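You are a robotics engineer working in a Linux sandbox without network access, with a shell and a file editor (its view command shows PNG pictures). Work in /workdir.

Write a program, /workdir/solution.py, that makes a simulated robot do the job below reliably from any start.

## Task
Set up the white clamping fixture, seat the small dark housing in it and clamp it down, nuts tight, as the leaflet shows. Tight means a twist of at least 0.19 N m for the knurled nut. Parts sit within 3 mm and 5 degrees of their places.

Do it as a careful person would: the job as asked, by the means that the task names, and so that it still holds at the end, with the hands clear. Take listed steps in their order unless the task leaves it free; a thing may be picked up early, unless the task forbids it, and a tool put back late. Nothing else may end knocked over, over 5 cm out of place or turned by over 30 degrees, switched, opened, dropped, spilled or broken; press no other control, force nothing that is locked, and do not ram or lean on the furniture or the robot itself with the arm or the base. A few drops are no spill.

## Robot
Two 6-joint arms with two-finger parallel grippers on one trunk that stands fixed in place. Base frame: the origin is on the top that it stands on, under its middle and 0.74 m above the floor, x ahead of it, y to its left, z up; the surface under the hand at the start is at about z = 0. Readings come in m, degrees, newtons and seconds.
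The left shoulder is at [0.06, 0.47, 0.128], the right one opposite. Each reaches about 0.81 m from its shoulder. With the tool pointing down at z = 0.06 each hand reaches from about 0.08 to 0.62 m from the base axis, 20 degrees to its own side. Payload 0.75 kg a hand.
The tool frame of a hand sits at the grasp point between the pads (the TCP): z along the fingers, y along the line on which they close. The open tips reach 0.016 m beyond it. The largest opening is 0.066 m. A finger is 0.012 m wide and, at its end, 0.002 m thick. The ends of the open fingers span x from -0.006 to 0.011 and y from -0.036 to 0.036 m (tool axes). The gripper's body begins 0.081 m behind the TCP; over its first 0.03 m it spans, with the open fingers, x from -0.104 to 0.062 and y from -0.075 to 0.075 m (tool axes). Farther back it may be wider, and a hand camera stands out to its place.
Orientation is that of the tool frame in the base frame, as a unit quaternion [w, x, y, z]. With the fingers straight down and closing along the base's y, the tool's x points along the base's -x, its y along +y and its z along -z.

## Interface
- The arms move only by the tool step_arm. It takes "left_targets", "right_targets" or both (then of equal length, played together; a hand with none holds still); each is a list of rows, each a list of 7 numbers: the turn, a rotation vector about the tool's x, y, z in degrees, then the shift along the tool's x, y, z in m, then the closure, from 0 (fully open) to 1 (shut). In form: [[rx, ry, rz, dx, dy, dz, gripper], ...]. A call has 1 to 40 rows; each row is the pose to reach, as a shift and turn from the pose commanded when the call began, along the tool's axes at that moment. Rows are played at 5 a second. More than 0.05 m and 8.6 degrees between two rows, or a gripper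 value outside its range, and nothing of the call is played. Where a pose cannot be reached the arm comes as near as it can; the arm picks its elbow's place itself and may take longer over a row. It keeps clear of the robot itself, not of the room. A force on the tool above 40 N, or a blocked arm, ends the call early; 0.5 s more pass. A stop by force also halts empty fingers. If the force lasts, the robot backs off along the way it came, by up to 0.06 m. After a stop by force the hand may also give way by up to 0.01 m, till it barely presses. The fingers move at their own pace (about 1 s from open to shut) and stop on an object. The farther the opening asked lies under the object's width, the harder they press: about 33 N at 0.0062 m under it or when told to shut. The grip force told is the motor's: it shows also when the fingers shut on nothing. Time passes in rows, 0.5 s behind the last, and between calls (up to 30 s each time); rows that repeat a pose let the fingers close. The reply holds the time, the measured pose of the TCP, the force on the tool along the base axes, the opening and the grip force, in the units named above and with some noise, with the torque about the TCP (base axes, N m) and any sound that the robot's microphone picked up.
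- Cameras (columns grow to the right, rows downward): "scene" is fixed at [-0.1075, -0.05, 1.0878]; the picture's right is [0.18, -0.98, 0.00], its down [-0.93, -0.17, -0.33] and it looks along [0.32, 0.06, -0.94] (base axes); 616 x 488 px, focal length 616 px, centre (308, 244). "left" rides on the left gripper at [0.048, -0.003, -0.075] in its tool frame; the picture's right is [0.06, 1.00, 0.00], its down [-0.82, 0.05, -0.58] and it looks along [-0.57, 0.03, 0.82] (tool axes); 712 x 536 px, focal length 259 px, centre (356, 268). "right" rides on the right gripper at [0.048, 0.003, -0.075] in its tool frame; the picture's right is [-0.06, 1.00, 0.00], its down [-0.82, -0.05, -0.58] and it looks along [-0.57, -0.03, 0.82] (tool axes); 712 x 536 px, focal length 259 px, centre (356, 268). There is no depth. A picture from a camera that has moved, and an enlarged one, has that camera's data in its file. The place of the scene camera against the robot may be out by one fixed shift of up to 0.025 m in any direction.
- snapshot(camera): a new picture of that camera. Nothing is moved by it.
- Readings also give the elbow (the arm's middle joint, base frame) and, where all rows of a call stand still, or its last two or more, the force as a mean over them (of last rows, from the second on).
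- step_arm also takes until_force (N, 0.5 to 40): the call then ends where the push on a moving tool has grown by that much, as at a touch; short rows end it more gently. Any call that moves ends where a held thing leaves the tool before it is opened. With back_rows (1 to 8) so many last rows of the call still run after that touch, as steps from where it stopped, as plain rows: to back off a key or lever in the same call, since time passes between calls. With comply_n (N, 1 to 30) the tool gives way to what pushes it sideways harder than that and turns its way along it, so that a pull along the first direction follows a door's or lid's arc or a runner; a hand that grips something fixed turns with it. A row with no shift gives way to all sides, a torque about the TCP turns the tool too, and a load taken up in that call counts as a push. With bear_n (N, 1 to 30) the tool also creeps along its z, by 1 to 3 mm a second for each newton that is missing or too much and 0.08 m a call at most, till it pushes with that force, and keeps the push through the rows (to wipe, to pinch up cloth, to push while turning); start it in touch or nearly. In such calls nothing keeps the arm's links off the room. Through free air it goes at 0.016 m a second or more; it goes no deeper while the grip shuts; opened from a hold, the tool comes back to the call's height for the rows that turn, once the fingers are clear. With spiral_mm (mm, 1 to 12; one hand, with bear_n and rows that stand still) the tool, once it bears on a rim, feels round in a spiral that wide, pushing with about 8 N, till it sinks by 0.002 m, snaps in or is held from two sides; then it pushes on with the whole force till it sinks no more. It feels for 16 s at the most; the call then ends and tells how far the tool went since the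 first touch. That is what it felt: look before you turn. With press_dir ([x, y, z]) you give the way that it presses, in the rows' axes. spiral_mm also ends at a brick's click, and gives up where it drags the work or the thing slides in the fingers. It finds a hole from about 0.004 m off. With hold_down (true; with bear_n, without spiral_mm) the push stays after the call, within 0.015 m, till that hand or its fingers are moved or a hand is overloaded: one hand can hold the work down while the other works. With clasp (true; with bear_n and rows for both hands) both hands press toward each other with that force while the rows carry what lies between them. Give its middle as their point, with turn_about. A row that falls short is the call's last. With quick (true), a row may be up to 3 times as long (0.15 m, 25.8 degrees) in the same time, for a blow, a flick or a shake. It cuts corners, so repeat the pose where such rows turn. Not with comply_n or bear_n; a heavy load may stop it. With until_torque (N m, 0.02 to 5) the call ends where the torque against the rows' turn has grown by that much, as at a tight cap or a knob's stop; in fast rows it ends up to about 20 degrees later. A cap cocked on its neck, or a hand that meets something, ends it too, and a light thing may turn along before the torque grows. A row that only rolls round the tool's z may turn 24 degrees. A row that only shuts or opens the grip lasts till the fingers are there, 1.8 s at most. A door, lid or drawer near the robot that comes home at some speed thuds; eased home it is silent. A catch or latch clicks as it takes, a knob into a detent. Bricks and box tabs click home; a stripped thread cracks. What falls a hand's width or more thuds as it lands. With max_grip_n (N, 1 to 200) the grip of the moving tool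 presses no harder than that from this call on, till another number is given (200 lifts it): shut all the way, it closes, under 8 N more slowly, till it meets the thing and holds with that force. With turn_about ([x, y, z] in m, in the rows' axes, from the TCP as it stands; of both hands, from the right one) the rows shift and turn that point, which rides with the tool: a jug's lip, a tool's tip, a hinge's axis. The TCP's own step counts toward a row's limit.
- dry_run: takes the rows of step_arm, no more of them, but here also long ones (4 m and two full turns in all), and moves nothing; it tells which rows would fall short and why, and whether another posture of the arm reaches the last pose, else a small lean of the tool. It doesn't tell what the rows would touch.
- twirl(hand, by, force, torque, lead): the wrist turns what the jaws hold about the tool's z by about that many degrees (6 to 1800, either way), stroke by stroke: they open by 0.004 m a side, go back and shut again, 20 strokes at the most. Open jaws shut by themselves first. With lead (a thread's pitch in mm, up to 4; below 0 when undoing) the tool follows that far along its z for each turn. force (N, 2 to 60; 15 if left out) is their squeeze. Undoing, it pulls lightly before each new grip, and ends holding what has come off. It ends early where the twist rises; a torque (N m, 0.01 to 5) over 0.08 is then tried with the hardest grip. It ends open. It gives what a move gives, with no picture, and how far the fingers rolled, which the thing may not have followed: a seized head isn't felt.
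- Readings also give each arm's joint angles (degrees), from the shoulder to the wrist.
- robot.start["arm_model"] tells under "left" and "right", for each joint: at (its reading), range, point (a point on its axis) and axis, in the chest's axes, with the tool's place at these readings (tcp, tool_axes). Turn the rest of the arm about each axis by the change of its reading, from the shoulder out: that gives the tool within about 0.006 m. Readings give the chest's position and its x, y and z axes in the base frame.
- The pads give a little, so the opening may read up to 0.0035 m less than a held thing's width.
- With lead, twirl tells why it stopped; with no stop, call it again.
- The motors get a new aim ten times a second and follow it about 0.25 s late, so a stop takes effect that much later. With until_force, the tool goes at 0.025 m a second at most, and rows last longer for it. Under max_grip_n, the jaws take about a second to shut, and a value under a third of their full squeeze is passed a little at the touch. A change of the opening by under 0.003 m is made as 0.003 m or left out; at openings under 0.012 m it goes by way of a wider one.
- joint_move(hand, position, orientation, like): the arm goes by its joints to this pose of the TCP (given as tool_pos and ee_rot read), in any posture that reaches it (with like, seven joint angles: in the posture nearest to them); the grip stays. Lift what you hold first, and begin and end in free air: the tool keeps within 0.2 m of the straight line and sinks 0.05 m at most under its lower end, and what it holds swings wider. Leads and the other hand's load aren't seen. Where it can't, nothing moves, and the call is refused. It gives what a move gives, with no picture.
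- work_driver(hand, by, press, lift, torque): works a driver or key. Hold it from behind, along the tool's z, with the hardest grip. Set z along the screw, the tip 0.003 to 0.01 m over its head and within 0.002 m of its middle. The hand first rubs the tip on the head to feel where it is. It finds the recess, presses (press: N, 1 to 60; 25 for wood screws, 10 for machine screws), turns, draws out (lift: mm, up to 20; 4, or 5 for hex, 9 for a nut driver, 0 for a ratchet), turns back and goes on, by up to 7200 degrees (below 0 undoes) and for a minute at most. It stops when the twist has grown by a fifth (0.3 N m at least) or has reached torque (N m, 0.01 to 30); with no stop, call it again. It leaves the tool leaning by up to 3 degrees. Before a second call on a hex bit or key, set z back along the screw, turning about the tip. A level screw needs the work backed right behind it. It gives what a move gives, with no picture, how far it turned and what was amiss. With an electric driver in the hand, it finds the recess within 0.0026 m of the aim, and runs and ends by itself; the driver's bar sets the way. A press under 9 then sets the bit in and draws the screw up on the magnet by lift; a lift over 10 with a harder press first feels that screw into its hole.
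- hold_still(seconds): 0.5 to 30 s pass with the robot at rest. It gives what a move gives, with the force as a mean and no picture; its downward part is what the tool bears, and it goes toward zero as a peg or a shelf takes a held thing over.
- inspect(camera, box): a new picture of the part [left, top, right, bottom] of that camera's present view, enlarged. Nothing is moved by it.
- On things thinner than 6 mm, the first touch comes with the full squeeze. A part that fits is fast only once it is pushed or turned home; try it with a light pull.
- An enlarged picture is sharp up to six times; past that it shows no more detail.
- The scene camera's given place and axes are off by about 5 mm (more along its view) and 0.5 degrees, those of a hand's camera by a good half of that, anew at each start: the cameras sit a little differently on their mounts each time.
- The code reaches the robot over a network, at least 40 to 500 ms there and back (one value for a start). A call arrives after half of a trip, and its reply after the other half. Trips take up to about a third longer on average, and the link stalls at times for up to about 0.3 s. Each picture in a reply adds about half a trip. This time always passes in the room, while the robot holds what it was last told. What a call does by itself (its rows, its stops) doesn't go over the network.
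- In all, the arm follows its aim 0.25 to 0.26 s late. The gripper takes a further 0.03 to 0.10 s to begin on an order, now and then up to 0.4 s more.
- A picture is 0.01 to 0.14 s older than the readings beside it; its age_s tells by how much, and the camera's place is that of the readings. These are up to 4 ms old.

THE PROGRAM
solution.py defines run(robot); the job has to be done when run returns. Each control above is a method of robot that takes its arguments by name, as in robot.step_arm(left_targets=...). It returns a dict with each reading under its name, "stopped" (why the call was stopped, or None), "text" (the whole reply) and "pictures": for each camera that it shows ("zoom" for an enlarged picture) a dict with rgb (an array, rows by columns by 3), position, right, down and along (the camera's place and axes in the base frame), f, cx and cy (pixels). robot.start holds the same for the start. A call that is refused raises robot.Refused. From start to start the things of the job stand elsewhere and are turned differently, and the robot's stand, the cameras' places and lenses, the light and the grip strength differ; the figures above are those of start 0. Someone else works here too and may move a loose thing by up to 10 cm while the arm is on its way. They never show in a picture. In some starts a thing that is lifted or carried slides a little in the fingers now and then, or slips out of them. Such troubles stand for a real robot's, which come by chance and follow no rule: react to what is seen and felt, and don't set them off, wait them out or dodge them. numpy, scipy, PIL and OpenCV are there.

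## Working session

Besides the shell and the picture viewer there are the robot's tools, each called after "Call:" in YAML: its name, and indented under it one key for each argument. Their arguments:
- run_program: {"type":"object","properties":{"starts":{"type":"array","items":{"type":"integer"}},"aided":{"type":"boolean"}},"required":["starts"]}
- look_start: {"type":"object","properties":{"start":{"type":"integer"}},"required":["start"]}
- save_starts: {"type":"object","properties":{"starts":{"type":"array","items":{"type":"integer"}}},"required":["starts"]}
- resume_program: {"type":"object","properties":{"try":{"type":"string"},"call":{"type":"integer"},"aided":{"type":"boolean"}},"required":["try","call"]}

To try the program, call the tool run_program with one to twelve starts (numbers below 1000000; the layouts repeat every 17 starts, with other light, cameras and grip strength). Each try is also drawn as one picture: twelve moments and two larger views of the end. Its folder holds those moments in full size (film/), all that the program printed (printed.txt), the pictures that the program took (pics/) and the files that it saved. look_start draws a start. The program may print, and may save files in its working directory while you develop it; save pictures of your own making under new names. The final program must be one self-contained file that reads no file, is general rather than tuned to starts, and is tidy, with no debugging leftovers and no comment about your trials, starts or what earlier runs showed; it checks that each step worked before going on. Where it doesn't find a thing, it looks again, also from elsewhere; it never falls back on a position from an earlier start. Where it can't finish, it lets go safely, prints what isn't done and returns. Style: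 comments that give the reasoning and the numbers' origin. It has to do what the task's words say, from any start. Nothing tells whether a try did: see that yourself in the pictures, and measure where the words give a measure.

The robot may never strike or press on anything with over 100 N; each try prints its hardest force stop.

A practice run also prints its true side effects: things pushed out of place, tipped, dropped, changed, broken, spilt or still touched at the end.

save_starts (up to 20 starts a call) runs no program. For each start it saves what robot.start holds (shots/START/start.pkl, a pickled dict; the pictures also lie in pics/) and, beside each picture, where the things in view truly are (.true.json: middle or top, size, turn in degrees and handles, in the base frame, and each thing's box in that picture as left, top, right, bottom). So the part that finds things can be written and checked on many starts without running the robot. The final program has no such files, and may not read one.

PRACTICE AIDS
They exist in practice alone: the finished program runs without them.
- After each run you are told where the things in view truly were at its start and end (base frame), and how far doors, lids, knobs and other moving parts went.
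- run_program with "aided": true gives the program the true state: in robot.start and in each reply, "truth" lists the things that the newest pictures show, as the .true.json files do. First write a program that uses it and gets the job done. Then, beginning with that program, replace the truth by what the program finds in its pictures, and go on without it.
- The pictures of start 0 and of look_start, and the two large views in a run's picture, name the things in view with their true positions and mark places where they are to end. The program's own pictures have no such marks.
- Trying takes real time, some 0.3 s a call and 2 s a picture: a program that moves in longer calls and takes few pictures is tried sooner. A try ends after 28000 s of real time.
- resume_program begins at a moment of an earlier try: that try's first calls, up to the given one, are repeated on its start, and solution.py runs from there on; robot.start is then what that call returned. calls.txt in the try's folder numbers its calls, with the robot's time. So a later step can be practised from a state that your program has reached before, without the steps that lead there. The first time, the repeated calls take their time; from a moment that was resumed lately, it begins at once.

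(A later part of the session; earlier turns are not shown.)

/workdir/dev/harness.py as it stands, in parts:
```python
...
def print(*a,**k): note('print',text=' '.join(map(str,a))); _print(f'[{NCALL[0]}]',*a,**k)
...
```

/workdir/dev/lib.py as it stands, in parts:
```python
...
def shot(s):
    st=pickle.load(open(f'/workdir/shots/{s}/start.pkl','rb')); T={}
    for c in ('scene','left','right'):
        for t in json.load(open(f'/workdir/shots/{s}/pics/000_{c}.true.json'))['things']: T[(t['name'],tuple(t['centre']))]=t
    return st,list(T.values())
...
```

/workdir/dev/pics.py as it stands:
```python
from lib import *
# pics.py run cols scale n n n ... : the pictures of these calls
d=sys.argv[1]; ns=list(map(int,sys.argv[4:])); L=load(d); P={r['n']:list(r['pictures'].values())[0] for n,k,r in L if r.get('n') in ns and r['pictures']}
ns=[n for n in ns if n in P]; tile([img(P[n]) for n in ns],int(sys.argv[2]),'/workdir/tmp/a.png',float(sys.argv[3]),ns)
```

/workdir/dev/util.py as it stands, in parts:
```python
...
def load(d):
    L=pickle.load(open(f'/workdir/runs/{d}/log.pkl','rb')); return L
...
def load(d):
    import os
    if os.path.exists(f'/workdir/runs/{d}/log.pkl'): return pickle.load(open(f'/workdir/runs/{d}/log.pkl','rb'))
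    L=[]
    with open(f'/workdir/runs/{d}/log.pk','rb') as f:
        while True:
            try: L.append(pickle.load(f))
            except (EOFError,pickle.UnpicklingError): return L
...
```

```bash
cd /workdir; cat src/b_fit.py; ls shots; ls runs/027_start42 runs/027_start42/pics | head -40; cat runs/027_start42/printed.txt | head
```

```text
# ---------------------------------------------------------------- shapes and their fit to pictures

class Shape:
    """A rigid thing in its own frame, given in mm.

    solids: (corners of a convex piece, contrast). rims: (closed line, side it is seen from, contrast).
    Contrast says how the edge looks from inside to outside: BRIGHT, DARK, ANY or the thing's own
    COLOUR; an UNSEEN solid only hides and blocks.
    """
    BRIGHT, DARK, ANY, COLOUR, UNSEEN = range(5)

    def __init__(self, solids, rims=(), colour=None):
        self.solids = [(corners * MM, contrast) for corners, contrast in solids]
        self.rims = [(line * MM, np.array(side, float), contrast) for line, side, contrast in rims]
        self.faces = [np.unique(ConvexHull(corners).equations.round(7), axis=0) for corners, _ in self.solids]
        self.corners = np.vstack([corners for corners, _ in self.solids])
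        self.colour = colour

    def skin(self):
        """Points all over the surface, some 6 mm apart."""
        points = []
        for corners, _ in self.solids:
            for triangle in corners[ConvexHull(corners).simplices]:
                n = 1 + int(length(triangle - np.roll(triangle, 1, 0)).max() / (4 * MM))
                points.append(np.array([(i, j, n - i - j) for i in range(n + 1) for j in range(n + 1 - i)]) @ triangle / n)
        points = np.vstack(points)
        return points[np.unique(np.rint(points / (6 * MM)), axis=0, return_index=True)[1]]

    def hides(self, points, eye, margin=-0.3 * MM):
        """Which lines of sight from the points to the eye (own frame) pass through a solid."""
        hidden = np.zeros(len(points), bool)
        way = eye - points
        for faces in self.faces:
            slope = way @ faces[:, :3].T
            with np.errstate(divide='ignore', invalid='ignore'):
                reach = (margin - points @ faces[:, :3].T - faces[:, 3]) / slope
            hidden |= np.where(slope < 0, reach, 0).max(1) < np.where(slope >= 0, reach, 1).min(1, initial=1)
        return hidden

    def outlines(self, view, T):
        """The closed lines that the camera can see: number, points, pixels and contrast."""
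        for number, (corners, contrast) in enumerate(self.solids):
            pixels, depth = view.project(apply(T, corners))
            if contrast != Shape.UNSEEN and depth.min() > 0.01:
                order = cv2.convexHull(pixels.astype(np.float32), returnPoints=False)[:, 0]
                yield number, corners[order], pixels[order], contrast
        eye = apply(inverse(T), view.eye)
        for number, (line, side, contrast) in enumerate(self.rims, len(self.solids)):
            pixels, depth = view.project(apply(T, line))
            if depth.min() > 0.01 and (eye - line[0]) @ side > 0:
                way = 1 if cv2.contourArea(pixels.astype(np.float32), oriented=True) > 0 else -1
                yield number, line[::way], pixels[::way], contrast

    def edge_points(self, view, T, spacing):
        """Visible points on the edges: place (own frame), pixel, outward normal in the picture, contrast, line's number."""
        found = [(np.zeros((0, 3)), np.zeros((0, 2)), np.zeros((0, 2), int))]
        for number, line, pixels, contrast in self.outlines(view, T):
            sides = np.roll(pixels, -1, 0) - pixels
            lengths = np.linalg.norm(sides, axis=1) + 1e-9
            run = np.r_[0, np.cumsum(lengths)]
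            count = int(np.clip(run[-1] / spacing, 12, 1500))
            at = (np.arange(count) + 0.5) * run[-1] / count
            k = np.searchsorted(run, at) - 1
            share = ((at - run[k]) / lengths[k])[:, None]
            found.append((line[k] + share * (np.roll(line, -1, 0) - line)[k],
                          np.c_[sides[k, 1], -sides[k, 0]] / lengths[k, None], np.tile((contrast, number), (count, 1))))
        points, normals, labels = map(np.concatenate, zip(*found))
        pixels, _ = view.project(apply(T, points))
        keep = view.shows(pixels)
        keep[keep] = ~self.hides(points[keep], apply(inverse(T), view.eye))
        return points[keep], pixels[keep], normals[keep], *labels[keep].T

    def silhouette(self, view, T):
        mask = np.zeros(view.size[::-1], np.uint8)
        for corners, _ in self.solids:
            pixels, depth = view.project(apply(T, corners))
            if (depth > 0.01).sum() >= 3:
                hull = cv2.convexHull(np.clip(pixels[depth > 0.01], -1e4, 1e4).astype(np.float32))
                cv2.fillConvexPoly(mask, np.round(hull * 16).astype(np.int32), 1, shift=4)
        return mask


class View:
    """A picture with the pose of its camera (x right, y down, z along the view)."""

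    # Each colour as a test on log(red / green) and log(blue / green), counted from the mat's own values,
    # which cancels the camera's colour cast. Above zero is that colour.
    COLOURS = {'blue': lambda r, b: b - 0.45,
               'amber': lambda r, b: np.minimum(-b - 0.25, r),
               'red': lambda r, b: np.minimum(r - 0.85, b + 0.4),
               'mat': lambda r, b: 3 * (0.14 - np.hypot(r, b))}

    def __init__(self, picture, T, mat=(0, 0)):
        self.mat = mat
        self.rgb = np.asarray(picture['rgb'])
        self.smooth = cv2.GaussianBlur(self.rgb.astype(np.float32), (0, 0), 0.6)
        self.size = self.rgb.shape[1::-1]
        self.f = picture['f']
        self.centre = np.array([picture['cx'], picture['cy']]) - 0.5  # arrays count from a pixel's middle
        self.T = T
        self.blind = np.zeros(self.rgb.shape[:2], np.uint8)
        self.colours = {}

    @property
    def eye(self):
        return self.T[:3, 3]

    def chroma(self):
        logs = np.log(self.smooth + 4)  # the 4 keeps the grain of black areas from looking coloured
        return logs[..., 0] - logs[..., 1] - self.mat[0], logs[..., 2] - logs[..., 1] - self.mat[1]

    def colour(self, name):
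        """From 0 to 1, how surely each pixel has this colour."""
        if name not in self.colours:
            self.colours[name] = np.clip(0.5 + 3 * self.COLOURS[name](*self.chroma()), 0, 1).astype(np.float32)
        return self.colours[name]

    def project(self, points):
        local = (np.atleast_2d(points) - self.eye) @ self.T[:3, :3]
        return self.centre + self.f * local[:, :2] / np.maximum(local[:, 2:], 1e-3), local[:, 2]

    def pixels_for(self, sizes, point):
        """How many pixels these sizes (mm) take up at a point; at least two."""
        return np.maximum(2, np.rint(np.array(sizes) * MM * self.f / max(self.project(point)[1][0], 0.03))).astype(int)

    def window(self, point, width):
        """The box to enlarge so that this width round a point is seen; the pictures stay sharp up to six times."""
        (middle,), (depth,) = self.project(point)
        half = np.array(self.size) / 2 * np.clip(width * self.f / max(depth, 0.03) / self.size[1], 1 / 6, 1)
        middle = np.clip(middle, half, self.size - half)
        return [*(middle - half), *(middle + half)]

    def on_level(self, pixels, z):
        """Where the lines of sight through the pixels meet the level z."""
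        flat = (np.atleast_2d(pixels) - self.centre) / self.f
        rays = np.c_[flat, np.ones(len(flat))] @ self.T[:3, :3].T
        return self.eye + rays * (z - self.eye[2]) / np.minimum(rays[:, 2:], -1e-3)

    def shows(self, pixels):
        inside = np.all((pixels > 3) & (pixels < np.array(self.size) - 4), axis=1)
        column, row = np.round(pixels[inside]).astype(int).T
        inside[inside] = self.blind[row, column] == 0
        return inside

    def ignore(self, shape, T, margin=3):
        self.blind |= cv2.dilate(shape.silhouette(self, T), np.ones((2 * int(margin) + 1,) * 2, np.uint8))

    def find_edges(self, pixels, normals, contrasts, colour, reach):
        """For each point, the offset along its normal of the best fitting edge, and its quality (0 to 1)."""
        steps = np.arange(-reach - 2.5, reach + 2.51, 0.5)
        along = np.c_[-normals[:, 1], normals[:, 0]]
        lines = pixels[:, None] + steps[None, :, None] * normals[:, None]

        def profile(image):
            return sum(cv2.remap(image, (lines + k * along[:, None]).astype(np.float32), None, cv2.INTER_LINEAR,
                                 borderMode=cv2.BORDER_REPLICATE) for k in (-1, 0, 1)) / 3

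        values = profile(self.smooth)
        change = values[:, 4:-2] - values[:, 2:-4]
        slope = np.linalg.norm(change, axis=2)
        inner = slope[:, 1:-1]
        falls = change.sum(2)[:, 1:-1] < 0
        kind = contrasts[:, None]
        # A slope of 20 grey levels a pixel is well above the grain; stronger edges count little more.
        quality = inner / (inner + 10) * np.where(kind == Shape.BRIGHT, falls, np.where(kind == Shape.DARK, ~falls, 1))
        if colour:
            own = profile(self.colour(colour))
            fits = np.where(kind == Shape.COLOUR, own[:, :-8] - own[:, 8:], 1)
            quality = quality * np.clip(0.25 + 1.5 * fits, 0.1, 1)
        quality = quality * ((inner > slope[:, :-2]) & (inner >= slope[:, 2:]))
        offsets = steps[4:-4]
        best = (quality * np.exp(-0.3 * (offsets / reach) ** 2)).argmax(1)
        rows = np.arange(len(pixels))
        before, peak, after = (slope[rows, best + k] for k in range(3))
        fine = np.clip(0.5 * (before - after) / np.minimum(before - 2 * peak + after, -1e-6), -1, 1)
        return offsets[best] + 0.5 * fine, quality[rows, best]


class Fit:
    """A fitted pose, the share of the outline that the pictures confirm, and the pose's information matrix."""

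    def __init__(self, T, support=0.0, points=0, information=None):
        self.T, self.support, self.points, self.information = T, support, points, information


def fit_shape(shape, view, guess, spread, reaches, expected=None):
    """Moves the shape till its edges lie on those of the picture.

    spread: how far turn (rad) and shift (m) may differ from the expected pose, axis by axis, or a covariance.
    reaches: how many pixels to search to either side, round by round.
    By the light, a chamfer shows as part of a thing or of its surroundings. So each closed line may also swell
    or shrink by some 0.3 mm, which would otherwise be taken for a change of distance.
    """
    T = guess
    expected = guess if expected is None else expected
    spread = np.asarray(spread, float)
    swell = np.zeros(len(shape.solids) + len(shape.rims))
    stiffness = np.eye(6 + len(swell)) / (0.1 * MM) ** 2
    stiffness[:6, :6] = np.linalg.inv(spread) if spread.ndim == 2 else np.diag(spread ** -2.0)
    for reach in reaches:
        points, pixels, normals, contrasts, lines = shape.edge_points(view, T, 4)
        if len(points) < 10:
            return Fit(T)
        points = apply(T, points)
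        local = (points - view.eye) @ view.T[:3, :3]
        scale = view.f / local[:, 2:]
        pull = np.c_[normals, -(normals * local[:, :2]).sum(1) / local[:, 2]] * scale @ view.T[:3, :3].T
        J = np.c_[np.cross(points - T[:3, 3], pull), pull, np.eye(len(swell))[lines] * scale]
        offsets, quality = view.find_edges(pixels + normals * scale * swell[lines, None], normals, contrasts, shape.colour, reach)
        back, change = np.r_[difference(expected, T), -swell], np.zeros(J.shape[1])
        for k in range(7):
            weight = quality ** 2 / (1 + ((offsets - J @ change) / max(reach * 0.7 ** k, reach / 4, 0.6)) ** 2) ** 2
            # Neighbouring points share their errors, so each counts as a measurement good to about a pixel.
            information = J.T @ (J * weight[:, None])
            change = np.linalg.solve(information + stiffness, J.T @ (weight * offsets) + stiffness @ back)
        T, swell = nudged(T, change[:6]), np.clip(swell + change[6:], -0.5 * MM, 0.5 * MM)
    confirmed = (quality > 0.3) & (np.abs(offsets - J @ change) < max(1.0, reach / 2))
    shared = information[:6, 6:] @ np.linalg.solve((information + stiffness)[6:, 6:], information[6:, :6])
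    return Fit(T, confirmed.mean(), len(offsets), information[:6, :6] - shared)
0
1
10
11
12
13
14
15
16
2
3
4
5
6
7
8
9
runs/027_start42:
calls.txt
film
film.png
log.pk
pics
printed.txt
solution.py
state_0.pz

runs/027_start42/pics:
000_left.json
000_left.png
000_right.json
000_right.png
000_scene.json
000_scene.png
004_zoom.json
004_zoom.png
008_zoom.json
008_zoom.png
009_scene.json
009_scene.png
010_zoom.json
010_zoom.png
011_zoom.json
011_zoom.png
012_scene.json
012_scene.png
013_zoom.json
013_zoom.png
014_zoom.json
014_zoom.png
015_scene.json
015_scene.png
016_zoom.json
016_zoom.png
017_zoom.json
017_zoom.png
018_scene.json
[7] Trying again: the fixture is not to be seen.
[10] Trying again: the fixture is not to be seen.
[13] Trying again: the fixture is not to be seen.
[16] Trying again: the fixture is not to be seen.
[19] Trying again: the fixture is not to be seen.
[22] Trying again: the fixture is not to be seen.
[25] Trying again: the fixture is not to be seen.
[28] Giving up: the fixture is not to be seen. Not done: find the fixture and the parts; put on a locating cup; put on a nose pad; put on a packing piece (2 times); put on a vee saddle (2 times); make room round the housing; put on a housing; put on a clamp bar (2 times); put on a thick washer (4 times); put on a knurled nut (4 times); tighten the nuts; take the hands away.
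```

View /workdir/runs/027_start42/pics/009_scene.png

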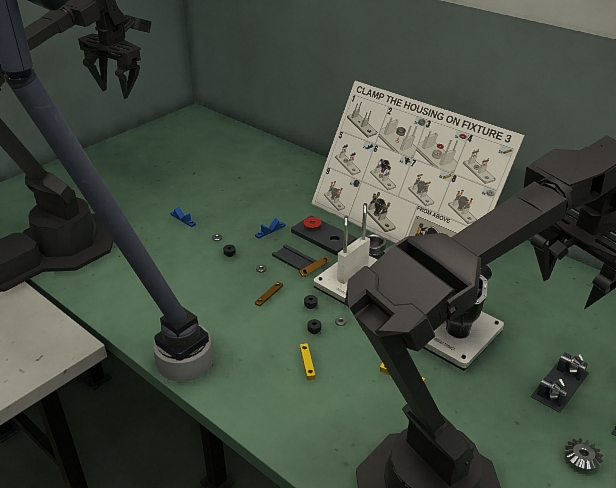

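Call:
save_starts:
  starts: [17,18,19,20,21,22,23,24,25,26,27,28,29,30,31,32,33,34,35,36]

```text
shots/17: start.pkl, pics/000_scene.true.json, pics/000_right.true.json, pics/000_left.true.json
shots/18: start.pkl, pics/000_scene.true.json, pics/000_right.true.json, pics/000_left.true.json
shots/19: start.pkl, pics/000_scene.true.json, pics/000_right.true.json, pics/000_left.true.json
shots/20: start.pkl, pics/000_scene.true.json, pics/000_right.true.json, pics/000_left.true.json
shots/21: start.pkl, pics/000_scene.true.json, pics/000_right.true.json, pics/000_left.true.json
shots/22: start.pkl, pics/000_scene.true.json, pics/000_right.true.json, pics/000_left.true.json
shots/23: start.pkl, pics/000_scene.true.json, pics/000_right.true.json, pics/000_left.true.json
shots/24: start.pkl, pics/000_scene.true.json, pics/000_right.true.json, pics/000_left.true.json
shots/25: start.pkl, pics/000_scene.true.json, pics/000_right.true.json, pics/000_left.true.json
shots/26: start.pkl, pics/000_scene.true.json, pics/000_right.true.json, pics/000_left.true.json
shots/27: start.pkl, pics/000_scene.true.json, pics/000_right.true.json, pics/000_left.true.json
shots/28: start.pkl, pics/000_scene.true.json, pics/000_right.true.json, pics/000_left.true.json
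shots/29: start.pkl, pics/000_scene.true.json, pics/000_right.true.json, pics/000_left.true.json
shots/30: start.pkl, pics/000_scene.true.json, pics/000_right.true.json, pics/000_left.true.json
shots/31: start.pkl, pics/000_scene.true.json, pics/000_right.true.json, pics/000_left.true.json
shots/32: start.pkl, pics/000_scene.true.json, pics/000_right.true.json, pics/000_left.true.json
shots/33: start.pkl, pics/000_scene.true.json, pics/000_right.true.json, pics/000_left.true.json
shots/34: start.pkl, pics/000_scene.true.json, pics/000_right.true.json, pics/000_left.true.json
shots/35: start.pkl, pics/000_scene.true.json, pics/000_right.true.json, pics/000_left.true.json
shots/36: start.pkl, pics/000_scene.true.json, pics/000_right.true.json, pics/000_left.true.json
```

```bash
cd /workdir/dev; cat > t64.py <<'E'
from lib import *
import os
for s in sorted(int(x) for x in os.listdir('/workdir/shots')):
    st,tr=shot(s); p=st['pictures']['scene']
    pad=[t for t in tr if t['name']=='nose pad']
    fx=[t for t in tr if 'fixture' in t['name']]
    print(s,s%17,np.round(p['position'],2),np.round(p['along'],2),round(p['f']),np.round(pad[0]['centre'],3) if pad else None, np.round(st['left_tool_pos'],2), np.round(st['right_tool_pos'],2))
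for d in sorted(glob.glob('/workdir/runs/027*')):
    j=json.load(open(d+'/pics/000_scene.json')); print(d,{k:j[k] for k in j if k in('position','f')})
E
python t64.py
```

```text
0 0 [-0.11 -0.05  1.09] [ 0.32  0.06 -0.94] 616 [0.4   0.095 0.024] [0.28 0.09 0.29] [ 0.31 -0.17  0.29]
1 1 [0.01 0.12 1.03] [ 0.15 -0.12 -0.98] 518 [0.35  0.095 0.024] [0.28 0.08 0.29] [ 0.29 -0.2   0.29]
2 2 [-0.01 -0.11  1.09] [ 0.24  0.02 -0.97] 586 [0.45  0.095 0.024] [0.32 0.16 0.29] [ 0.28 -0.06  0.29]
3 3 [0.05 0.11 1.11] [ 0.2  -0.01 -0.98] 537 [0.45  0.195 0.024] [0.28 0.21 0.29] [ 0.28 -0.05  0.29]
4 4 [ 0.1  -0.09  1.05] [ 0.18  0.03 -0.98] 624 [0.45  0.145 0.024] [0.3  0.19 0.29] [ 0.27 -0.1   0.29]
5 5 [-0.22  0.12  1.39] [ 0.3  -0.11 -0.95] 670 [0.45  0.145 0.024] [0.33 0.29 0.32] [ 0.3  -0.47  0.32]
6 6 [-0.12 -0.25  1.07] [ 0.35  0.18 -0.92] 528 [0.4   0.145 0.024] [0.29 0.3  0.32] [ 0.3  -0.47  0.32]
7 7 [-0.15 -0.43  0.93] [ 0.41  0.41 -0.82] 571 [0.45  0.195 0.024] [0.3  0.19 0.29] [ 0.3  -0.47  0.32]
8 8 [-0.04 -0.26  1.36] [ 0.24  0.21 -0.95] 670 [0.45  0.095 0.024] [0.28 0.06 0.29] [ 0.32 -0.15  0.29]
9 9 [0.05 0.15 1.11] [ 0.2  -0.05 -0.98] 553 [0.45  0.095 0.024] [0.4  0.47 0.28] [ 0.28 -0.22  0.29]
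10 10 [-0.13 -0.02  1.52] [ 0.21  0.01 -0.98] 670 [ 0.45  -0.005  0.024] [0.4  0.47 0.28] [ 0.31 -0.37  0.29]
11 11 [0.02 0.19 1.09] [ 0.21 -0.16 -0.96] 565 [0.45  0.195 0.024] [0.3  0.29 0.29] [ 0.3  -0.47  0.32]
12 12 [-0.06  0.2   1.08] [ 0.32 -0.11 -0.94] 603 [0.45  0.195 0.024] [0.36 0.4  0.29] [ 0.3  -0.47  0.32]
13 13 [-0.11  0.11  1.09] [ 0.32 -0.03 -0.95] 616 [0.45  0.295 0.024] [0.33 0.32 0.31] [ 0.3  -0.47  0.32]
14 14 [ 0.03 -0.1   1.19] [ 0.22  0.15 -0.96] 670 [0.45  0.195 0.024] [0.32 0.28 0.29] [ 0.28 -0.05  0.29]
15 15 [ 0.01 -0.16  1.06] [ 0.2   0.21 -0.96] 578 [0.45  0.195 0.024] [0.3  0.19 0.29] [ 0.28 -0.05  0.29]
16 16 [-0.04  0.    1.1 ] [ 0.23 -0.01 -0.97] 585 [0.45  0.195 0.024] [0.28 0.22 0.29] [ 0.3  -0.47  0.32]
17 0 [-0.38 -0.68  0.54] [ 0.61  0.67 -0.42] 613 [0.4   0.095 0.024] [0.28 0.07 0.29] [ 0.28 -0.21  0.31]
18 1 [-0.43 -0.54  0.62] [ 0.59  0.53 -0.61] 606 [0.35  0.095 0.024] [0.28 0.09 0.29] [ 0.31 -0.17  0.29]
19 2 [-0.11  0.05  1.04] [ 0.33 -0.1  -0.94] 525 [0.45  0.095 0.024] [0.3  0.18 0.29] [ 0.27 -0.1   0.29]
20 3 [-0.07 -0.25  1.11] [ 0.35  0.25 -0.9 ] 666 [0.45  0.195 0.024] [0.33 0.26 0.29] [ 0.3  -0.47  0.32]
21 4 [-0.04 -0.08  1.38] [ 0.24  0.01 -0.97] 670 [0.45  0.145 0.024] [0.3  0.18 0.29] [ 0.28 -0.07  0.29]
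22 5 [-0.03 -0.2   1.04] [ 0.21  0.25 -0.94] 572 [0.45  0.145 0.024] [0.33 0.26 0.29] [ 0.28 -0.06  0.29]
23 6 [-0.01 -0.14  1.11] [ 0.25  0.07 -0.97] 518 [0.4   0.145 0.024] [0.3  0.29 0.32] [ 0.3  -0.47  0.32]
24 7 [ 0.09 -0.18  1.09] [ 0.09  0.2  -0.98] 550 [0.45  0.195 0.024] [0.29 0.2  0.29] [ 0.3  -0.47  0.32]
25 8 [-0.11 -0.26  1.34] [ 0.29  0.2  -0.93] 670 [0.45  0.095 0.024] [0.28 0.08 0.29] [ 0.31 -0.17  0.29]
26 9 [-0.05  0.05  0.99] [ 0.27 -0.11 -0.96] 518 [0.45  0.095 0.024] [0.29 0.05 0.29] [ 0.31 -0.17  0.31]
27 10 [-0.09  0.24  1.13] [ 0.42 -0.21 -0.88] 542 [ 0.45  -0.005  0.024] [0.4  0.47 0.29] [ 0.27 -0.36  0.29]
28 11 [-0.07  0.07  1.1 ] [ 0.3  -0.09 -0.95] 557 [0.45  0.195 0.024] [0.32 0.27 0.29] [ 0.3  -0.47  0.32]
29 12 [-0.12  0.01  1.09] [ 0.34 -0.05 -0.94] 550 [0.45  0.195 0.024] [0.3  0.3  0.29] [ 0.3  -0.47  0.32]
30 13 [ 0.01 -0.27  1.09] [ 0.19  0.36 -0.91] 657 [0.45  0.295 0.024] [0.39 0.38 0.29] [ 0.3  -0.47  0.32]
31 14 [ 0.03 -0.08  1.19] [ 0.24  0.12 -0.96] 670 [0.45  0.195 0.024] [0.33 0.26 0.29] [ 0.28 -0.06  0.29]
32 15 [-0.02 -0.47  0.93] [ 0.2   0.48 -0.85] 611 [0.45  0.195 0.024] [0.29 0.2  0.29] [ 0.28 -0.08  0.29]
33 16 [ 0.03 -0.05  1.12] [ 0.24  0.06 -0.97] 619 [0.45  0.195 0.024] [0.29 0.3  0.34] [ 0.3  -0.47  0.32]
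34 0 [-0.07  0.24  1.06] [ 0.25 -0.2  -0.95] 629 [0.4   0.095 0.024] [0.28 0.05 0.29] [ 0.29 -0.2   0.29]
35 1 [-0.13  0.38  0.88] [ 0.32 -0.43 -0.85] 659 [0.35  0.095 0.024] [0.28 0.08 0.29] [ 0.26 -0.12  0.29]
36 2 [ 0.04 -0.08  1.1 ] [ 0.18 -0.02 -0.98] 523 [0.45  0.095 0.024] [0.26 0.12 0.31] [ 0.28 -0.07  0.29]
/workdir/runs/027_start34 {'position': [-0.0728, 0.2393, 1.0594], 'f': 628.9}
/workdir/runs/027_start36 {'position': [0.0399, -0.0832, 1.1004], 'f': 522.6}
/workdir/runs/027_start37 {'position': [-0.1533, -0.0715, 1.0924], 'f': 584.8}
/workdir/runs/027_start38 {'position': [-0.0242, -0.1503, 1.0117], 'f': 655.5}
/workdir/runs/027_start39 {'position': [0.0722, -0.1892, 1.1158], 'f': 547.4}
/workdir/runs/027_start40 {'position': [-0.3202, 0.0179, 1.3801], 'f': 670.4}
/workdir/runs/027_start41 {'position': [0.0919, 0.2982, 1.0004], 'f': 475.4}
/workdir/runs/027_start42 {'position': [-0.4684, -0.7215, 0.8628], 'f': 670.4}
/workdir/runs/027_start44 {'position': [0.0069, 0.307, 1.1147], 'f': 670.4}
/workdir/runs/027_start45 {'position': [-0.0716, -0.0861, 1.4643], 'f': 670.4}
/workdir/runs/027_start47 {'position': [-0.0789, -0.1049, 1.1016], 'f': 550.6}
/workdir/runs/027_start50 {'position': [0.0053, -0.1353, 1.0994], 'f': 502.5}
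```

Call:
save_starts:
  starts: [1000,1001,1002,1003,1004,1005,1006,1007,1008,1009,1010,1011,1012,1013,1014,1015,1016,1017,1018,1019]

```text
shots/1000: start.pkl, pics/000_scene.true.json, pics/000_right.true.json, pics/000_left.true.json
shots/1001: start.pkl, pics/000_scene.true.json, pics/000_right.true.json, pics/000_left.true.json
shots/1002: start.pkl, pics/000_scene.true.json, pics/000_right.true.json, pics/000_left.true.json
shots/1003: start.pkl, pics/000_scene.true.json, pics/000_right.true.json, pics/000_left.true.json
shots/1004: start.pkl, pics/000_scene.true.json, pics/000_right.true.json, pics/000_left.true.json
shots/1005: start.pkl, pics/000_scene.true.json, pics/000_right.true.json, pics/000_left.true.json
shots/1006: start.pkl, pics/000_scene.true.json, pics/000_right.true.json, pics/000_left.true.json
shots/1007: start.pkl, pics/000_scene.true.json, pics/000_right.true.json, pics/000_left.true.json
shots/1008: start.pkl, pics/000_scene.true.json, pics/000_right.true.json, pics/000_left.true.json
shots/1009: start.pkl, pics/000_scene.true.json, pics/000_right.true.json, pics/000_left.true.json
shots/1010: start.pkl, pics/000_scene.true.json, pics/000_right.true.json, pics/000_left.true.json
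shots/1011: start.pkl, pics/000_scene.true.json, pics/000_right.true.json, pics/000_left.true.json
shots/1012: start.pkl, pics/000_scene.true.json, pics/000_right.true.json, pics/000_left.true.json
shots/1013: start.pkl, pics/000_scene.true.json, pics/000_right.true.json, pics/000_left.true.json
shots/1014: start.pkl, pics/000_scene.true.json, pics/000_right.true.json, pics/000_left.true.json
shots/1015: start.pkl, pics/000_scene.true.json, pics/000_right.true.json, pics/000_left.true.json
shots/1016: start.pkl, pics/000_scene.true.json, pics/000_right.true.json, pics/000_left.true.json
shots/1017: start.pkl, pics/000_scene.true.json, pics/000_right.true.json, pics/000_left.true.json
shots/1018: start.pkl, pics/000_scene.true.json, pics/000_right.true.json, pics/000_left.true.json
shots/1019: start.pkl, pics/000_scene.true.json, pics/000_right.true.json, pics/000_left.true.json
```

```bash
cd /workdir; cat runs/027_start40/printed.txt; cat runs/027_start41/printed.txt; cat dev/show.py dev/t62.py dev/t53.py dev/t44.py
```

```text
[109] Trying again: the left arm stopped: stopped in row 3 (left hand): the force on the tool passed its limit at 40 N (the readings are from after the stop); the commanded pose is now the measured one.
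[112] Trying again: the left arm stopped: stopped in row 3 (left hand): the force on the tool passed its limit at 40 N (the readings are from after the stop); the commanded pose is now the measured one.
[327] Trying again: the housing slipped out of the hand (stopped in row 6 (right hand): the held thing left the tool; the commanded pose is now the measured one).
[378] Trying again: no way to bring a housing to its place.
[442] Trying again: no way to bring a housing to its place.
[506] Trying again: no way to bring a housing to its place.
[570] Trying again: no way to bring a housing to its place.
[634] Trying again: no way to bring a housing to its place.
[698] Trying again: no way to bring a housing to its place.
[762] Giving up: no way to bring a housing to its place. Not done: put on a housing; put on a clamp bar (2 times); put on a thick washer (4 times); put on a knurled nut (4 times); tighten the nuts; take the hands away.
[197] Trying again: the packing piece slipped out of the hand (stopped in row 7 (right hand): the held thing left the tool; the commanded pose is now the measured one).
[221] Trying again: the packing piece slipped out of the hand (stopped in row 7 (right hand): the held thing left the tool; the commanded pose is now the measured one).
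[709] Trying again: the knurled nut slipped out of the hand (stopped in row 6 (right hand): the held thing left the tool; the commanded pose is now the measured one).
[1205] Trying again: the nuts do not get tight.
[1207] Trying again: the nuts do not get tight.
[1209] Trying again: the nuts do not get tight.
[1211] Trying again: the nuts do not get tight.
[1213] Trying again: the nuts do not get tight.
[1215] Trying again: the nuts do not get tight.
[1217] Trying again: the nuts do not get tight.
[1219] Giving up: the nuts do not get tight. Not done: tighten the nuts; take the hands away.
from lib import *
# show.py run [first last] : a compact account of a run's notes
def f(v,s=MM,n=1): return '('+','.join(f'{x/s:.{n}f}' for x in np.ravel(v))+')'
def dd(d): return f(d[:3],DEG)+f(d[3:])
def main(d,a=0,b=10**9,only=None):
    L=load(d); n=0; truth=[]; t=0
    for name,k,r in L:
        if 'n' in r: n=r['n']
        if r.get('truth'): truth=r['truth']
        t=r.get('time',t)
        if not a<=n<=b: continue
        s=None; tag=name[5:]
        if only and tag not in only and name not in only: continue
        if tag=='pick': s=f"{k['kind']} moved {dd(difference(k['after'],k['before']))} at {f(place(k['after']),n=0)} slant {slant(k['tool'])/DEG:.0f}"
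        elif tag=='grip': s=f"{k['kind']} off {dd(difference(k['got'],k['want']))} gap {k['gap']/MM:.1f} F {k['force']} {k.get('F')}"
        elif tag=='load': s=f"{k['kind']} change {dd(difference(k['after'],k['before']))} sup {k['support']:.2f} gap {k['gap']/MM:.1f}"
        elif tag=='aim': s=f"{k['kind']} local {dd(difference(k['local'],k['fixture']))} sup {k['support']:.2f} n {k['points']}"
        elif tag in('enter','seated'): s=f"{k['kind']} short {k['short']/MM:.1f} off {dd(k['off'])} F {k['force']}"
        elif tag=='confirm': s=f"{k['kind']} sup {k['support']:.2f} err {dd(k['error'])} n {k['points']}"
        elif tag=='trim': s=f(k['error'][0],DEG,2)+f(k['error'][1:],MM,2)
        elif tag=='plan': s=f"{k['kind']} {k['side']} cost {k['cost']:.1f} relay {k['relay']:.1f} slant {k['slant']/DEG:.0f}"
        elif tag=='print': s=k['text'][:200]
        elif tag=='checkpoint': s=f"{k['tag']} left {k['left']} t {t}"
        elif tag=='lag' and only: s=f"{k['side']} missed {f(k['missed'],DEG,2)}"
        elif tag=='found' and only: s=f"{k['kind']} {f(place(k['T']),n=0)} tilt {tilt(k['T'])/DEG:.0f} sup {k['support']:.2f} match {k['match']:.2f}"
        elif name.startswith('note:') and tag not in('lag','found','view','cal','stock','fingers'): s=' '.join(f'{a}={np.round(v,3) if not isinstance(v,(str,bool,type(None))) else v}' for a,v in k.items())
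        elif r.get('stopped'): tag=name; s=r['stopped']
        if s: print(n,tag,s)
if __name__=='__main__':
    A=sys.argv[1:]; main(A[0],int(A[1]) if len(A)>1 else 0,int(A[2]) if len(A)>2 else 10**9,A[3:] or None)
from lib import *
d,a,b,word=sys.argv[1],int(sys.argv[2]),int(sys.argv[3]),sys.argv[4]
for n,k,r in load(d):
    if a<=r.get('n',0)<=b and n=='step_arm':
        s='left' if 'left_targets' in k else 'right'; R=from_quaternion(r[s+'_ee_rot']); P=np.array(r[s+'_tool_pos'])
        print(r['n'],s,P,'slant',round(180-np.arccos(R[2,2])/DEG),'roll',round(np.arcsin(R[2,1])/DEG),'xz',round(np.arcsin(R[2,0])/DEG),r[s+'_finger_gap'],r[s+'_contact_force'],end=' ')
        print([(t['centre'],t['yaw'],t['tilt']) for t in r.get('truth',[]) if word in t['name'] and length(t['centre']-P)<0.06])
from lib import *
d=sys.argv[1]; a,b=map(int,sys.argv[2:4]); w=sys.argv[4]; L=load(d); B=None
n=0;last=None
for name,k,r in L:
    n=r.get('n',n)
    if not a<=n<=b: continue
    if r.get('truth'):
        s=[(*[round(x*1e3) for x in t['centre']],round(t['yaw']),[round(x*1e3) for x in t['size']]) for t in r['truth'] if w in t['name']]
        if s!=last and s: print(n,s)
        last=s or last
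    if name=='note:view' and k['side']!='scene': tool=k['tool']
    if name=='note:load': T=tool@k['after']; print(n,'   load at',(place(T)/MM).round(),'tilt %.0f'%(tilt(T)/DEG),'slant %.0f'%(slant(tool)/DEG),'side %.0f'%(np.arcsin(tool[2,1])/DEG), 'tip',(apply(tool,TIP)/MM).round())
    if name=='note:pick': T=k['after']; print(n,'   pick at',(place(T)/MM).round(),'tilt %.0f'%(tilt(T)/DEG))
    if name=='note:grip': T=k['got']; print(n,'   grip tip',(apply(T,TIP)/MM).round(),'side %.0f'%(np.arcsin(T[2,1])/DEG),k['gap'])
from lib import *
n=0; row=[]
for name,k,r in load(sys.argv[1]):
    n=r.get('n',n)
    if name=='note:step': row.append(k)
    if name=='note:stroke' and k['stopped']: print('   stop at',round(k['z'],2),'M',round(k['M'],2),'gap',k['gap'])
    if name=='note:nut':
        if row: print(n,'nut',k['k'],'fr %.2f'%row[0]['friction'],'tw',' '.join('%.0f'%(100*s['twist']) for s in row),'| spin %.0f/%.0f'%(row[-1]['spin'],row[-1]['angle']),'gap',' '.join('%.1f'%s['gap'] for s in row[-2:]),'yaw',row[0]['yaw'],row[-1]['yaw'],'F',row[-1]['F'])
        else: print(n,'nut',k['k'],'z %.1f'%k['z'],k['bears'])
        row=[]
```

```bash
cd /workdir/dev; python show.py 027_start40 95 135; echo; python t62.py 027_start40 100 125 packing; python t53.py 027_start40 90 130 packing
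```

```text
95 lower short=8.571 F=3.8
95 enter locating cup short 5.1 off (-0.5,1.3,0.4)(-0.4,-2.5,9.6) F [-0.3, 3.3, 3.8]
97 load locating cup change (0.2,-0.1,0.1)(-0.0,-0.1,-0.0) sup 0.86 gap 53.6
98 aim locating cup local (-0.0,0.1,0.1)(0.9,-0.8,0.3) sup 0.82 n 384
99 trim (0.36)(0.19,3.44)
100 trim (0.44)(-0.09,3.22)
101 trim (0.45)(-0.29,3.02)
102 trim (0.45)(-0.28,3.02)
103 trim (0.42)(-0.28,2.76)
105 lower short=8.579 F=6.0
105 enter locating cup short 5.1 off (0.3,-0.5,0.3)(2.7,-1.3,9.6) F [5.4, -8.6, 6.0]
107 load locating cup change (-0.4,-0.0,-0.1)(-0.0,0.2,0.0) sup 0.90 gap 53.6
108 aim locating cup local (-0.0,0.1,0.1)(1.2,-0.7,0.3) sup 0.78 n 380
109 step_arm stopped in row 3 (left hand): the force on the tool passed its limit at 40 N (the readings are from after the stop); the commanded pose is now the measured one
109 print Trying again: the left arm stopped: stopped in row 3 (left hand): the force on the tool passed its limit at 40 N (the readings are from after the stop); the commanded pose is now the measured one.
112 step_arm stopped in row 3 (left hand): the force on the tool passed its limit at 40 N (the readings are from after the stop); the commanded pose is now the measured one
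112 print Trying again: the left arm stopped: stopped in row 3 (left hand): the force on the tool passed its limit at 40 N (the readings are from after the stop); the commanded pose is now the measured one.
116 load locating cup change (-0.4,0.9,0.5)(-0.9,0.0,2.4) sup 0.97 gap 53.4
118 lower short=0.621 F=-2.3
122 pick locating cup moved (-0.0,0.0,149.4)(-0.1,0.2,0.1) at (260,250,0) slant 18
123 trim (0.21)(1.17,0.64)
124 trim (0.44)(-0.76,0.37)
125 trim (-0.11)(0.51,-0.50)
126 trim (-0.12)(0.45,-0.50)
127 lower short=0.018 F=-0.1
128 grip locating cup off (1.6,0.4,0.1)(0.9,0.3,-0.0) gap 53.2 F 32.1 [0.3, 0.2, 2.3]
131 load locating cup change (0.0,0.3,-0.3)(0.2,0.3,-0.1) sup 0.97 gap 53.2
131 plan locating cup left cost 2.1 relay 3.2 slant 17
133 load locating cup change (-0.0,-0.7,0.2)(-0.4,-0.1,-0.2) sup 0.93 gap 53.2
134 aim locating cup local (0.0,-0.0,-0.0)(1.1,-0.0,0.3) sup 0.73 n 423
135 trim (0.39)(0.50,-0.15)

100 left [ 0.306 -0.12   0.056] slant 27 roll -3 xz 26 0.0536 [11.4, -21.2, -6.6] []
101 left [ 0.306 -0.12   0.056] slant 27 roll -4 xz 26 0.0536 [10.8, -21.2, -9.3] []
102 left [ 0.306 -0.12   0.056] slant 27 roll -4 xz 26 0.0536 [13.5, -28.6, -3.2] []
103 left [ 0.306 -0.12   0.056] slant 27 roll -4 xz 26 0.0536 [13.9, -27.0, -8.9] []
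104 left [ 0.306 -0.12   0.056] slant 27 roll -4 xz 26 0.0536 [13.8, -31.4, -6.2] []
105 left [ 0.307 -0.119  0.05 ] slant 26 roll -4 xz 26 0.0536 [5.4, -8.6, 6.0] []
106 left [ 0.307 -0.118  0.05 ] slant 25 roll -4 xz 25 0.0536 [12.8, -21.7, -20.6] []
109 left [ 0.307 -0.119  0.051] slant 26 roll -4 xz 26 0.0536 [2.0, -0.7, -3.3] []
110 left [ 0.307 -0.12   0.088] slant 27 roll -4 xz 26 0.0536 [2.5, -4.4, -5.0] []
112 left [ 0.307 -0.119  0.094] slant 26 roll -4 xz 26 0.0536 [1.0, -2.1, -0.5] []
113 left [ 0.307 -0.119  0.125] slant 27 roll -4 xz 26 0.0536 [-1.0, -0.1, -3.6] []
115 left [0.252 0.253 0.053] slant 26 roll -4 xz 25 0.0534 [-0.2, 0.6, -2.0] []
117 left [0.253 0.247 0.042] slant 25 roll -3 xz 25 0.0534 [-0.5, 0.2, -2.1] []
118 left [0.254 0.247 0.035] slant 25 roll -3 xz 25 0.0534 [-0.3, 0.6, -2.3] []
119 left [0.254 0.247 0.035] slant 25 roll -4 xz 25 0.0624 [-0.6, 0.8, -1.5] []
120 left [0.241 0.249 0.064] slant 25 roll -4 xz 25 0.0624 [-0.3, 1.7, -1.0] []
121 left [0.242 0.246 0.076] slant 20 roll -2 xz 20 0.066 [-0.1, 1.0, -1.0] []
123 left [0.254 0.246 0.049] slant 19 roll -2 xz 19 0.066 [-0.4, 0.0, 0.7] []
124 left [0.256 0.246 0.05 ] slant 20 roll -2 xz 20 0.066 [0.3, 0.0, 0.4] []
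125 left [0.255 0.247 0.049] slant 20 roll -2 xz 20 0.066 [-0.1, -0.2, -0.3] []
90 [(286, 52, 3, -89, [14, 78, 6]), (303, 99, 11, -97, [14, 78, 6])]
97    load at [ 312. -121.   25.] tilt 2 slant 24 side 1 tip [ 315. -123.   43.]
107    load at [ 316. -120.   20.] tilt 1 slant 24 side -1 tip [ 318. -122.   38.]
116    load at [258. 256.  18.] tilt 0 slant 24 side -1 tip [260. 255.  38.]
122    pick at [260. 250.   0.] tilt 0
128    grip tip [263. 251.  18.] side -2 0.0532
```

```bash
cd /workdir/dev; python show.py 027_start40 300 345; echo; python t62.py 027_start40 310 330 housing; python t53.py 027_start40 300 400 housing; ls ../runs/027_start40/film
```

```text
300 pick vee saddle moved (-0.3,-0.2,-0.3)(-0.1,0.6,0.9) at (219,111,1) slant 9
301 trim (0.42)(-4.19,-0.22)
302 trim (0.10)(-0.42,-0.18)
303 lower short=0.376 F=0.3
304 grip vee saddle off (-0.2,1.0,-0.1)(2.0,2.4,0.1) gap 13.5 F 33.1 [2.3, 7.3, 1.8]
307 load vee saddle change (0.3,0.3,0.0)(-0.1,-0.3,0.3) sup 0.80 gap 13.5
307 plan vee saddle right cost 0.7 relay 2.9 slant 9
309 load vee saddle change (-0.0,1.3,0.0)(0.1,0.0,-0.5) sup 0.75 gap 13.5
310 aim vee saddle local (0.1,0.0,-0.0)(-0.8,-0.1,-0.3) sup 0.89 n 279
311 trim (-0.08)(-1.15,0.76)
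312 trim (-0.05)(0.13,0.04)
313 lower short=-0.498 F=-0.8
313 enter vee saddle short -4.0 off (-1.1,1.8,0.2)(-0.8,0.2,69.5) F [-0.6, -1.1, -0.8]
314 load vee saddle change (0.1,-0.2,0.0)(-0.0,-0.0,0.2) sup 0.79 gap 13.5
315 seated vee saddle short 0.5 off (-0.2,0.1,0.3)(0.4,0.2,2.5) F [-0.4, -0.6, 5.5]
320 confirm vee saddle sup 0.73 err (-0.1,0.3,0.3)(0.0,-0.4,0.7) n 342
320 checkpoint make room round the housing left 14 t 652.2
320 checkpoint put on a housing left 13 t 652.2
322 pick housing moved (0.2,0.1,-0.1)(-1.3,-0.2,-1.4) at (310,-272,8) slant 8
323 trim (-0.02)(-0.41,1.03)
324 lower short=0.155 F=-0.4
325 grip housing off (-1.2,3.3,-0.0)(-0.2,0.9,0.1) gap 6.2 F 32.7 [-1.7, 0.3, 0.4]
327 step_arm stopped in row 6 (right hand): the held thing left the tool; the commanded pose is now the measured one
327 print Trying again: the housing slipped out of the hand (stopped in row 6 (right hand): the held thing left the tool; the commanded pose is now the measured one).

311 right [ 0.326 -0.191  0.191] slant 7 roll -1 xz 7 0.0135 [0.6, 1.0, 0.5] []
312 right [ 0.325 -0.191  0.191] slant 8 roll -1 xz 7 0.0135 [0.5, 0.5, -0.4] []
313 right [ 0.325 -0.19   0.18 ] slant 9 roll -2 xz 9 0.0135 [-0.6, -1.1, -0.8] []
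315 right [ 0.325 -0.19   0.113] slant 7 roll -1 xz 7 0.0134 [-0.4, -0.6, 5.5] []
316 right [ 0.326 -0.19   0.113] slant 7 roll -1 xz 7 0.0224 [1.3, 0.2, 0.7] []
317 right [ 0.327 -0.19   0.214] slant 7 roll -1 xz 7 0.0224 [0.8, 0.4, 0.5] []
318 right [ 0.327 -0.19   0.214] slant 7 roll -1 xz 7 0.066 [0.7, 0.4, 0.8] []
321 right [ 0.333 -0.316  0.172] slant 7 roll 7 xz 0 0.066 [2.5, 1.3, 0.9] []
323 right [ 0.33  -0.313  0.146] slant 7 roll 7 xz 0 0.03 [0.6, -0.3, -0.3] []
324 right [ 0.33  -0.311  0.127] slant 8 roll 7 xz 4 0.03 [-0.3, -0.3, -0.4] []
325 right [ 0.329 -0.311  0.127] slant 8 roll 7 xz 4 0.0062 [-1.7, 0.3, 0.4] []
326 right [ 0.327 -0.312  0.138] slant 8 roll 7 xz 4 0.0062 [-0.3, 1.2, -6.1] []
327 right [ 0.327 -0.312  0.167] slant 8 roll 7 xz 4 0.0 [-0.8, -0.3, -1.5] []
328 right [ 0.327 -0.312  0.168] slant 8 roll 7 xz 4 0.012 [0.5, 0.2, -0.4] []
329 right [ 0.327 -0.312  0.203] slant 8 roll 7 xz 4 0.012 [-2.1, 0.8, -1.5] []
300 [(309, -272, 68, 0, [168, 102, 120])]
300    pick at [219. 111.   1.] tilt 0
304    grip tip [220. 114.   2.] side -1 0.0135
307    load at [221. 113.  32.] tilt 0 slant 9 side -1 tip [220. 115.  33.]
309    load at [ 322. -188.  185.] tilt 1 slant 9 side -1 tip [ 320. -188.  186.]
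314    load at [ 321. -189.  164.] tilt 2 slant 10 side -2 tip [ 319. -189.  165.]
322    pick at [ 310. -272.    8.] tilt 0
325 [(309, -272, 68, -1, [168, 102, 120])]
325    grip tip [ 325. -309.  112.] side 8 0.0062
326 [(308, -273, 78, -1, [168, 102, 120])]
327 [(332, -319, 47, 0, [168, 102, 120])]
00_0s.png
01_50s.png
02_105s.png
03_158s.png
04_244s.png
05_381s.png
06_597s.png
07_780s.png
08_967s.png
09_1131s.png
10_1395s.png
11_1718s.png
```

```bash
cd /workdir/dev; python pics.py 027_start40 3 0.7 322 90 91 97 107 108; ls ../runs/027_start40/pics | sed -n 1,400p | grep png | tr '\n' ' ' | cut -c1-1800; python show.py 027_start40 60 95
```

```text
000_left.png 000_right.png 000_scene.png 003_zoom.png 007_zoom.png 008_scene.png 011_left.png 014_left.png 016_left.png 019_left.png 021_left.png 025_left.png 029_right.png 032_right.png 034_right.png 037_right.png 039_right.png 043_right.png 046_zoom.png 047_zoom.png 048_zoom.png 050_zoom.png 051_zoom.png 053_zoom.png 054_zoom.png 056_zoom.png 059_zoom.png 066_zoom.png 070_zoom.png 071_left.png 082_zoom.png 083_left.png 093_zoom.png 094_left.png 108_zoom.png 109_left.png 122_zoom.png 123_left.png 133_zoom.png 134_left.png 143_zoom.png 150_zoom.png 160_zoom.png 163_zoom.png 164_left.png 172_zoom.png 178_left.png 179_zoom.png 181_zoom.png 191_zoom.png 194_zoom.png 203_zoom.png 215_zoom.png 218_zoom.png 219_right.png 226_right.png 227_zoom.png 229_zoom.png 237_zoom.png 239_zoom.png 240_right.png 249_zoom.png 254_right.png 255_zoom.png 257_zoom.png 260_zoom.png 266_zoom.png 268_zoom.png 269_right.png 272_zoom.png 278_right.png 279_zoom.png 282_zoom.png 289_zoom.png 291_zoom.png 299_zoom.png 308_zoom.png 310_zoom.png 311_right.png 319_zoom.png 324_right.png 325_zoom.png 329_zoom.png 335_zoom.png 338_zoom.png 345_zoom.png 353_zoom.png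 355_zoom.png 356_right.png 360_zoom.png 365_right.png 366_zoom.png 368_zoom.png 379_zoom.png 380_zoom.png 381_zoom.png 382_zoom.png 383_zoom.png 384_zoom.png 385_zoom.png 386_zoom.png 388_right.png 390_right.png 392_right.png 394_right.png 396_right.png 399_right.png 401_right.png 403_right.png 405_right.png 407_right.png 410_left.png 412_left.png 414_left.png 417_left.png 419_left.png 421_left.png 423_left.png 425_left.png 427_left.png 431_zoom.png 432_zoom.png 433_zoom.png 434_zoom.png 435_zoom.png 436_zoom.png 437_zoom.png 438_zoom.png 441_left.png 444_right.png 447_left.png 450_right.png 453_left.png 457_right.png 460_left.png 463_right.png
60 lower short=7.502 F=6.4
60 enter locating cup short 4.0 off (-0.1,-0.0,0.1)(0.9,-1.2,8.5) F [-2.1, 2.2, 6.4]
62 load locating cup change (0.5,-4.5,0.4)(-1.9,-0.3,-1.0) sup 0.95 gap 53.6
63 aim locating cup local (0.0,0.1,0.1)(0.8,-0.7,-0.0) sup 0.79 n 395
64 trim (0.21)(-2.66,0.07)
65 trim (0.04)(-2.18,0.49)
66 trim (0.35)(-0.94,0.62)
67 trim (0.37)(-0.57,0.71)
68 trim (0.29)(-0.30,0.93)
70 lower short=8.594 F=7.4
70 enter locating cup short 5.1 off (-0.4,1.0,0.1)(0.7,-1.0,9.6) F [3.3, -5.3, 7.4]
72 load locating cup change (-0.3,-0.4,-0.1)(-0.2,0.1,-0.0) sup 0.91 gap 53.6
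73 aim locating cup local (-0.1,0.1,0.1)(1.0,-1.0,0.0) sup 0.77 n 382
74 trim (0.07)(-5.04,1.30)
75 trim (0.64)(-2.61,1.49)
76 trim (0.62)(-2.52,1.56)
77 trim (0.54)(-2.33,1.69)
78 trim (0.30)(-1.85,2.00)
79 step_arm stopped in row 3 (left hand): the force on the tool passed its limit at 40 N (the readings are from after the stop); the commanded pose is now the measured one
80 lower short=8.899 F=-2.4
81 lower short=8.8 F=-2.2
82 lower short=8.769 F=-0.5
83 lower short=8.902 F=-0.3
83 enter locating cup short 5.4 off (-1.1,1.1,-0.5)(1.4,-5.0,9.9) F [-0.1, 0.9, -0.3]
85 load locating cup change (-0.5,-0.0,-0.3)(-0.0,0.3,0.1) sup 0.88 gap 53.6
86 aim locating cup local (0.0,0.0,0.1)(1.0,-0.8,-0.0) sup 0.77 n 387
88 trim (-0.14)(-4.00,-0.41)
89 trim (0.18)(-2.98,-0.56)
90 trim (0.30)(-2.59,-0.37)
91 trim (0.23)(-1.05,0.20)
92 trim (0.19)(-1.03,0.49)
94 lower short=8.617 F=-1.2
95 lower short=8.571 F=3.8
95 enter locating cup short 5.1 off (-0.5,1.3,0.4)(-0.4,-2.5,9.6) F [-0.3, 3.3, 3.8]
```

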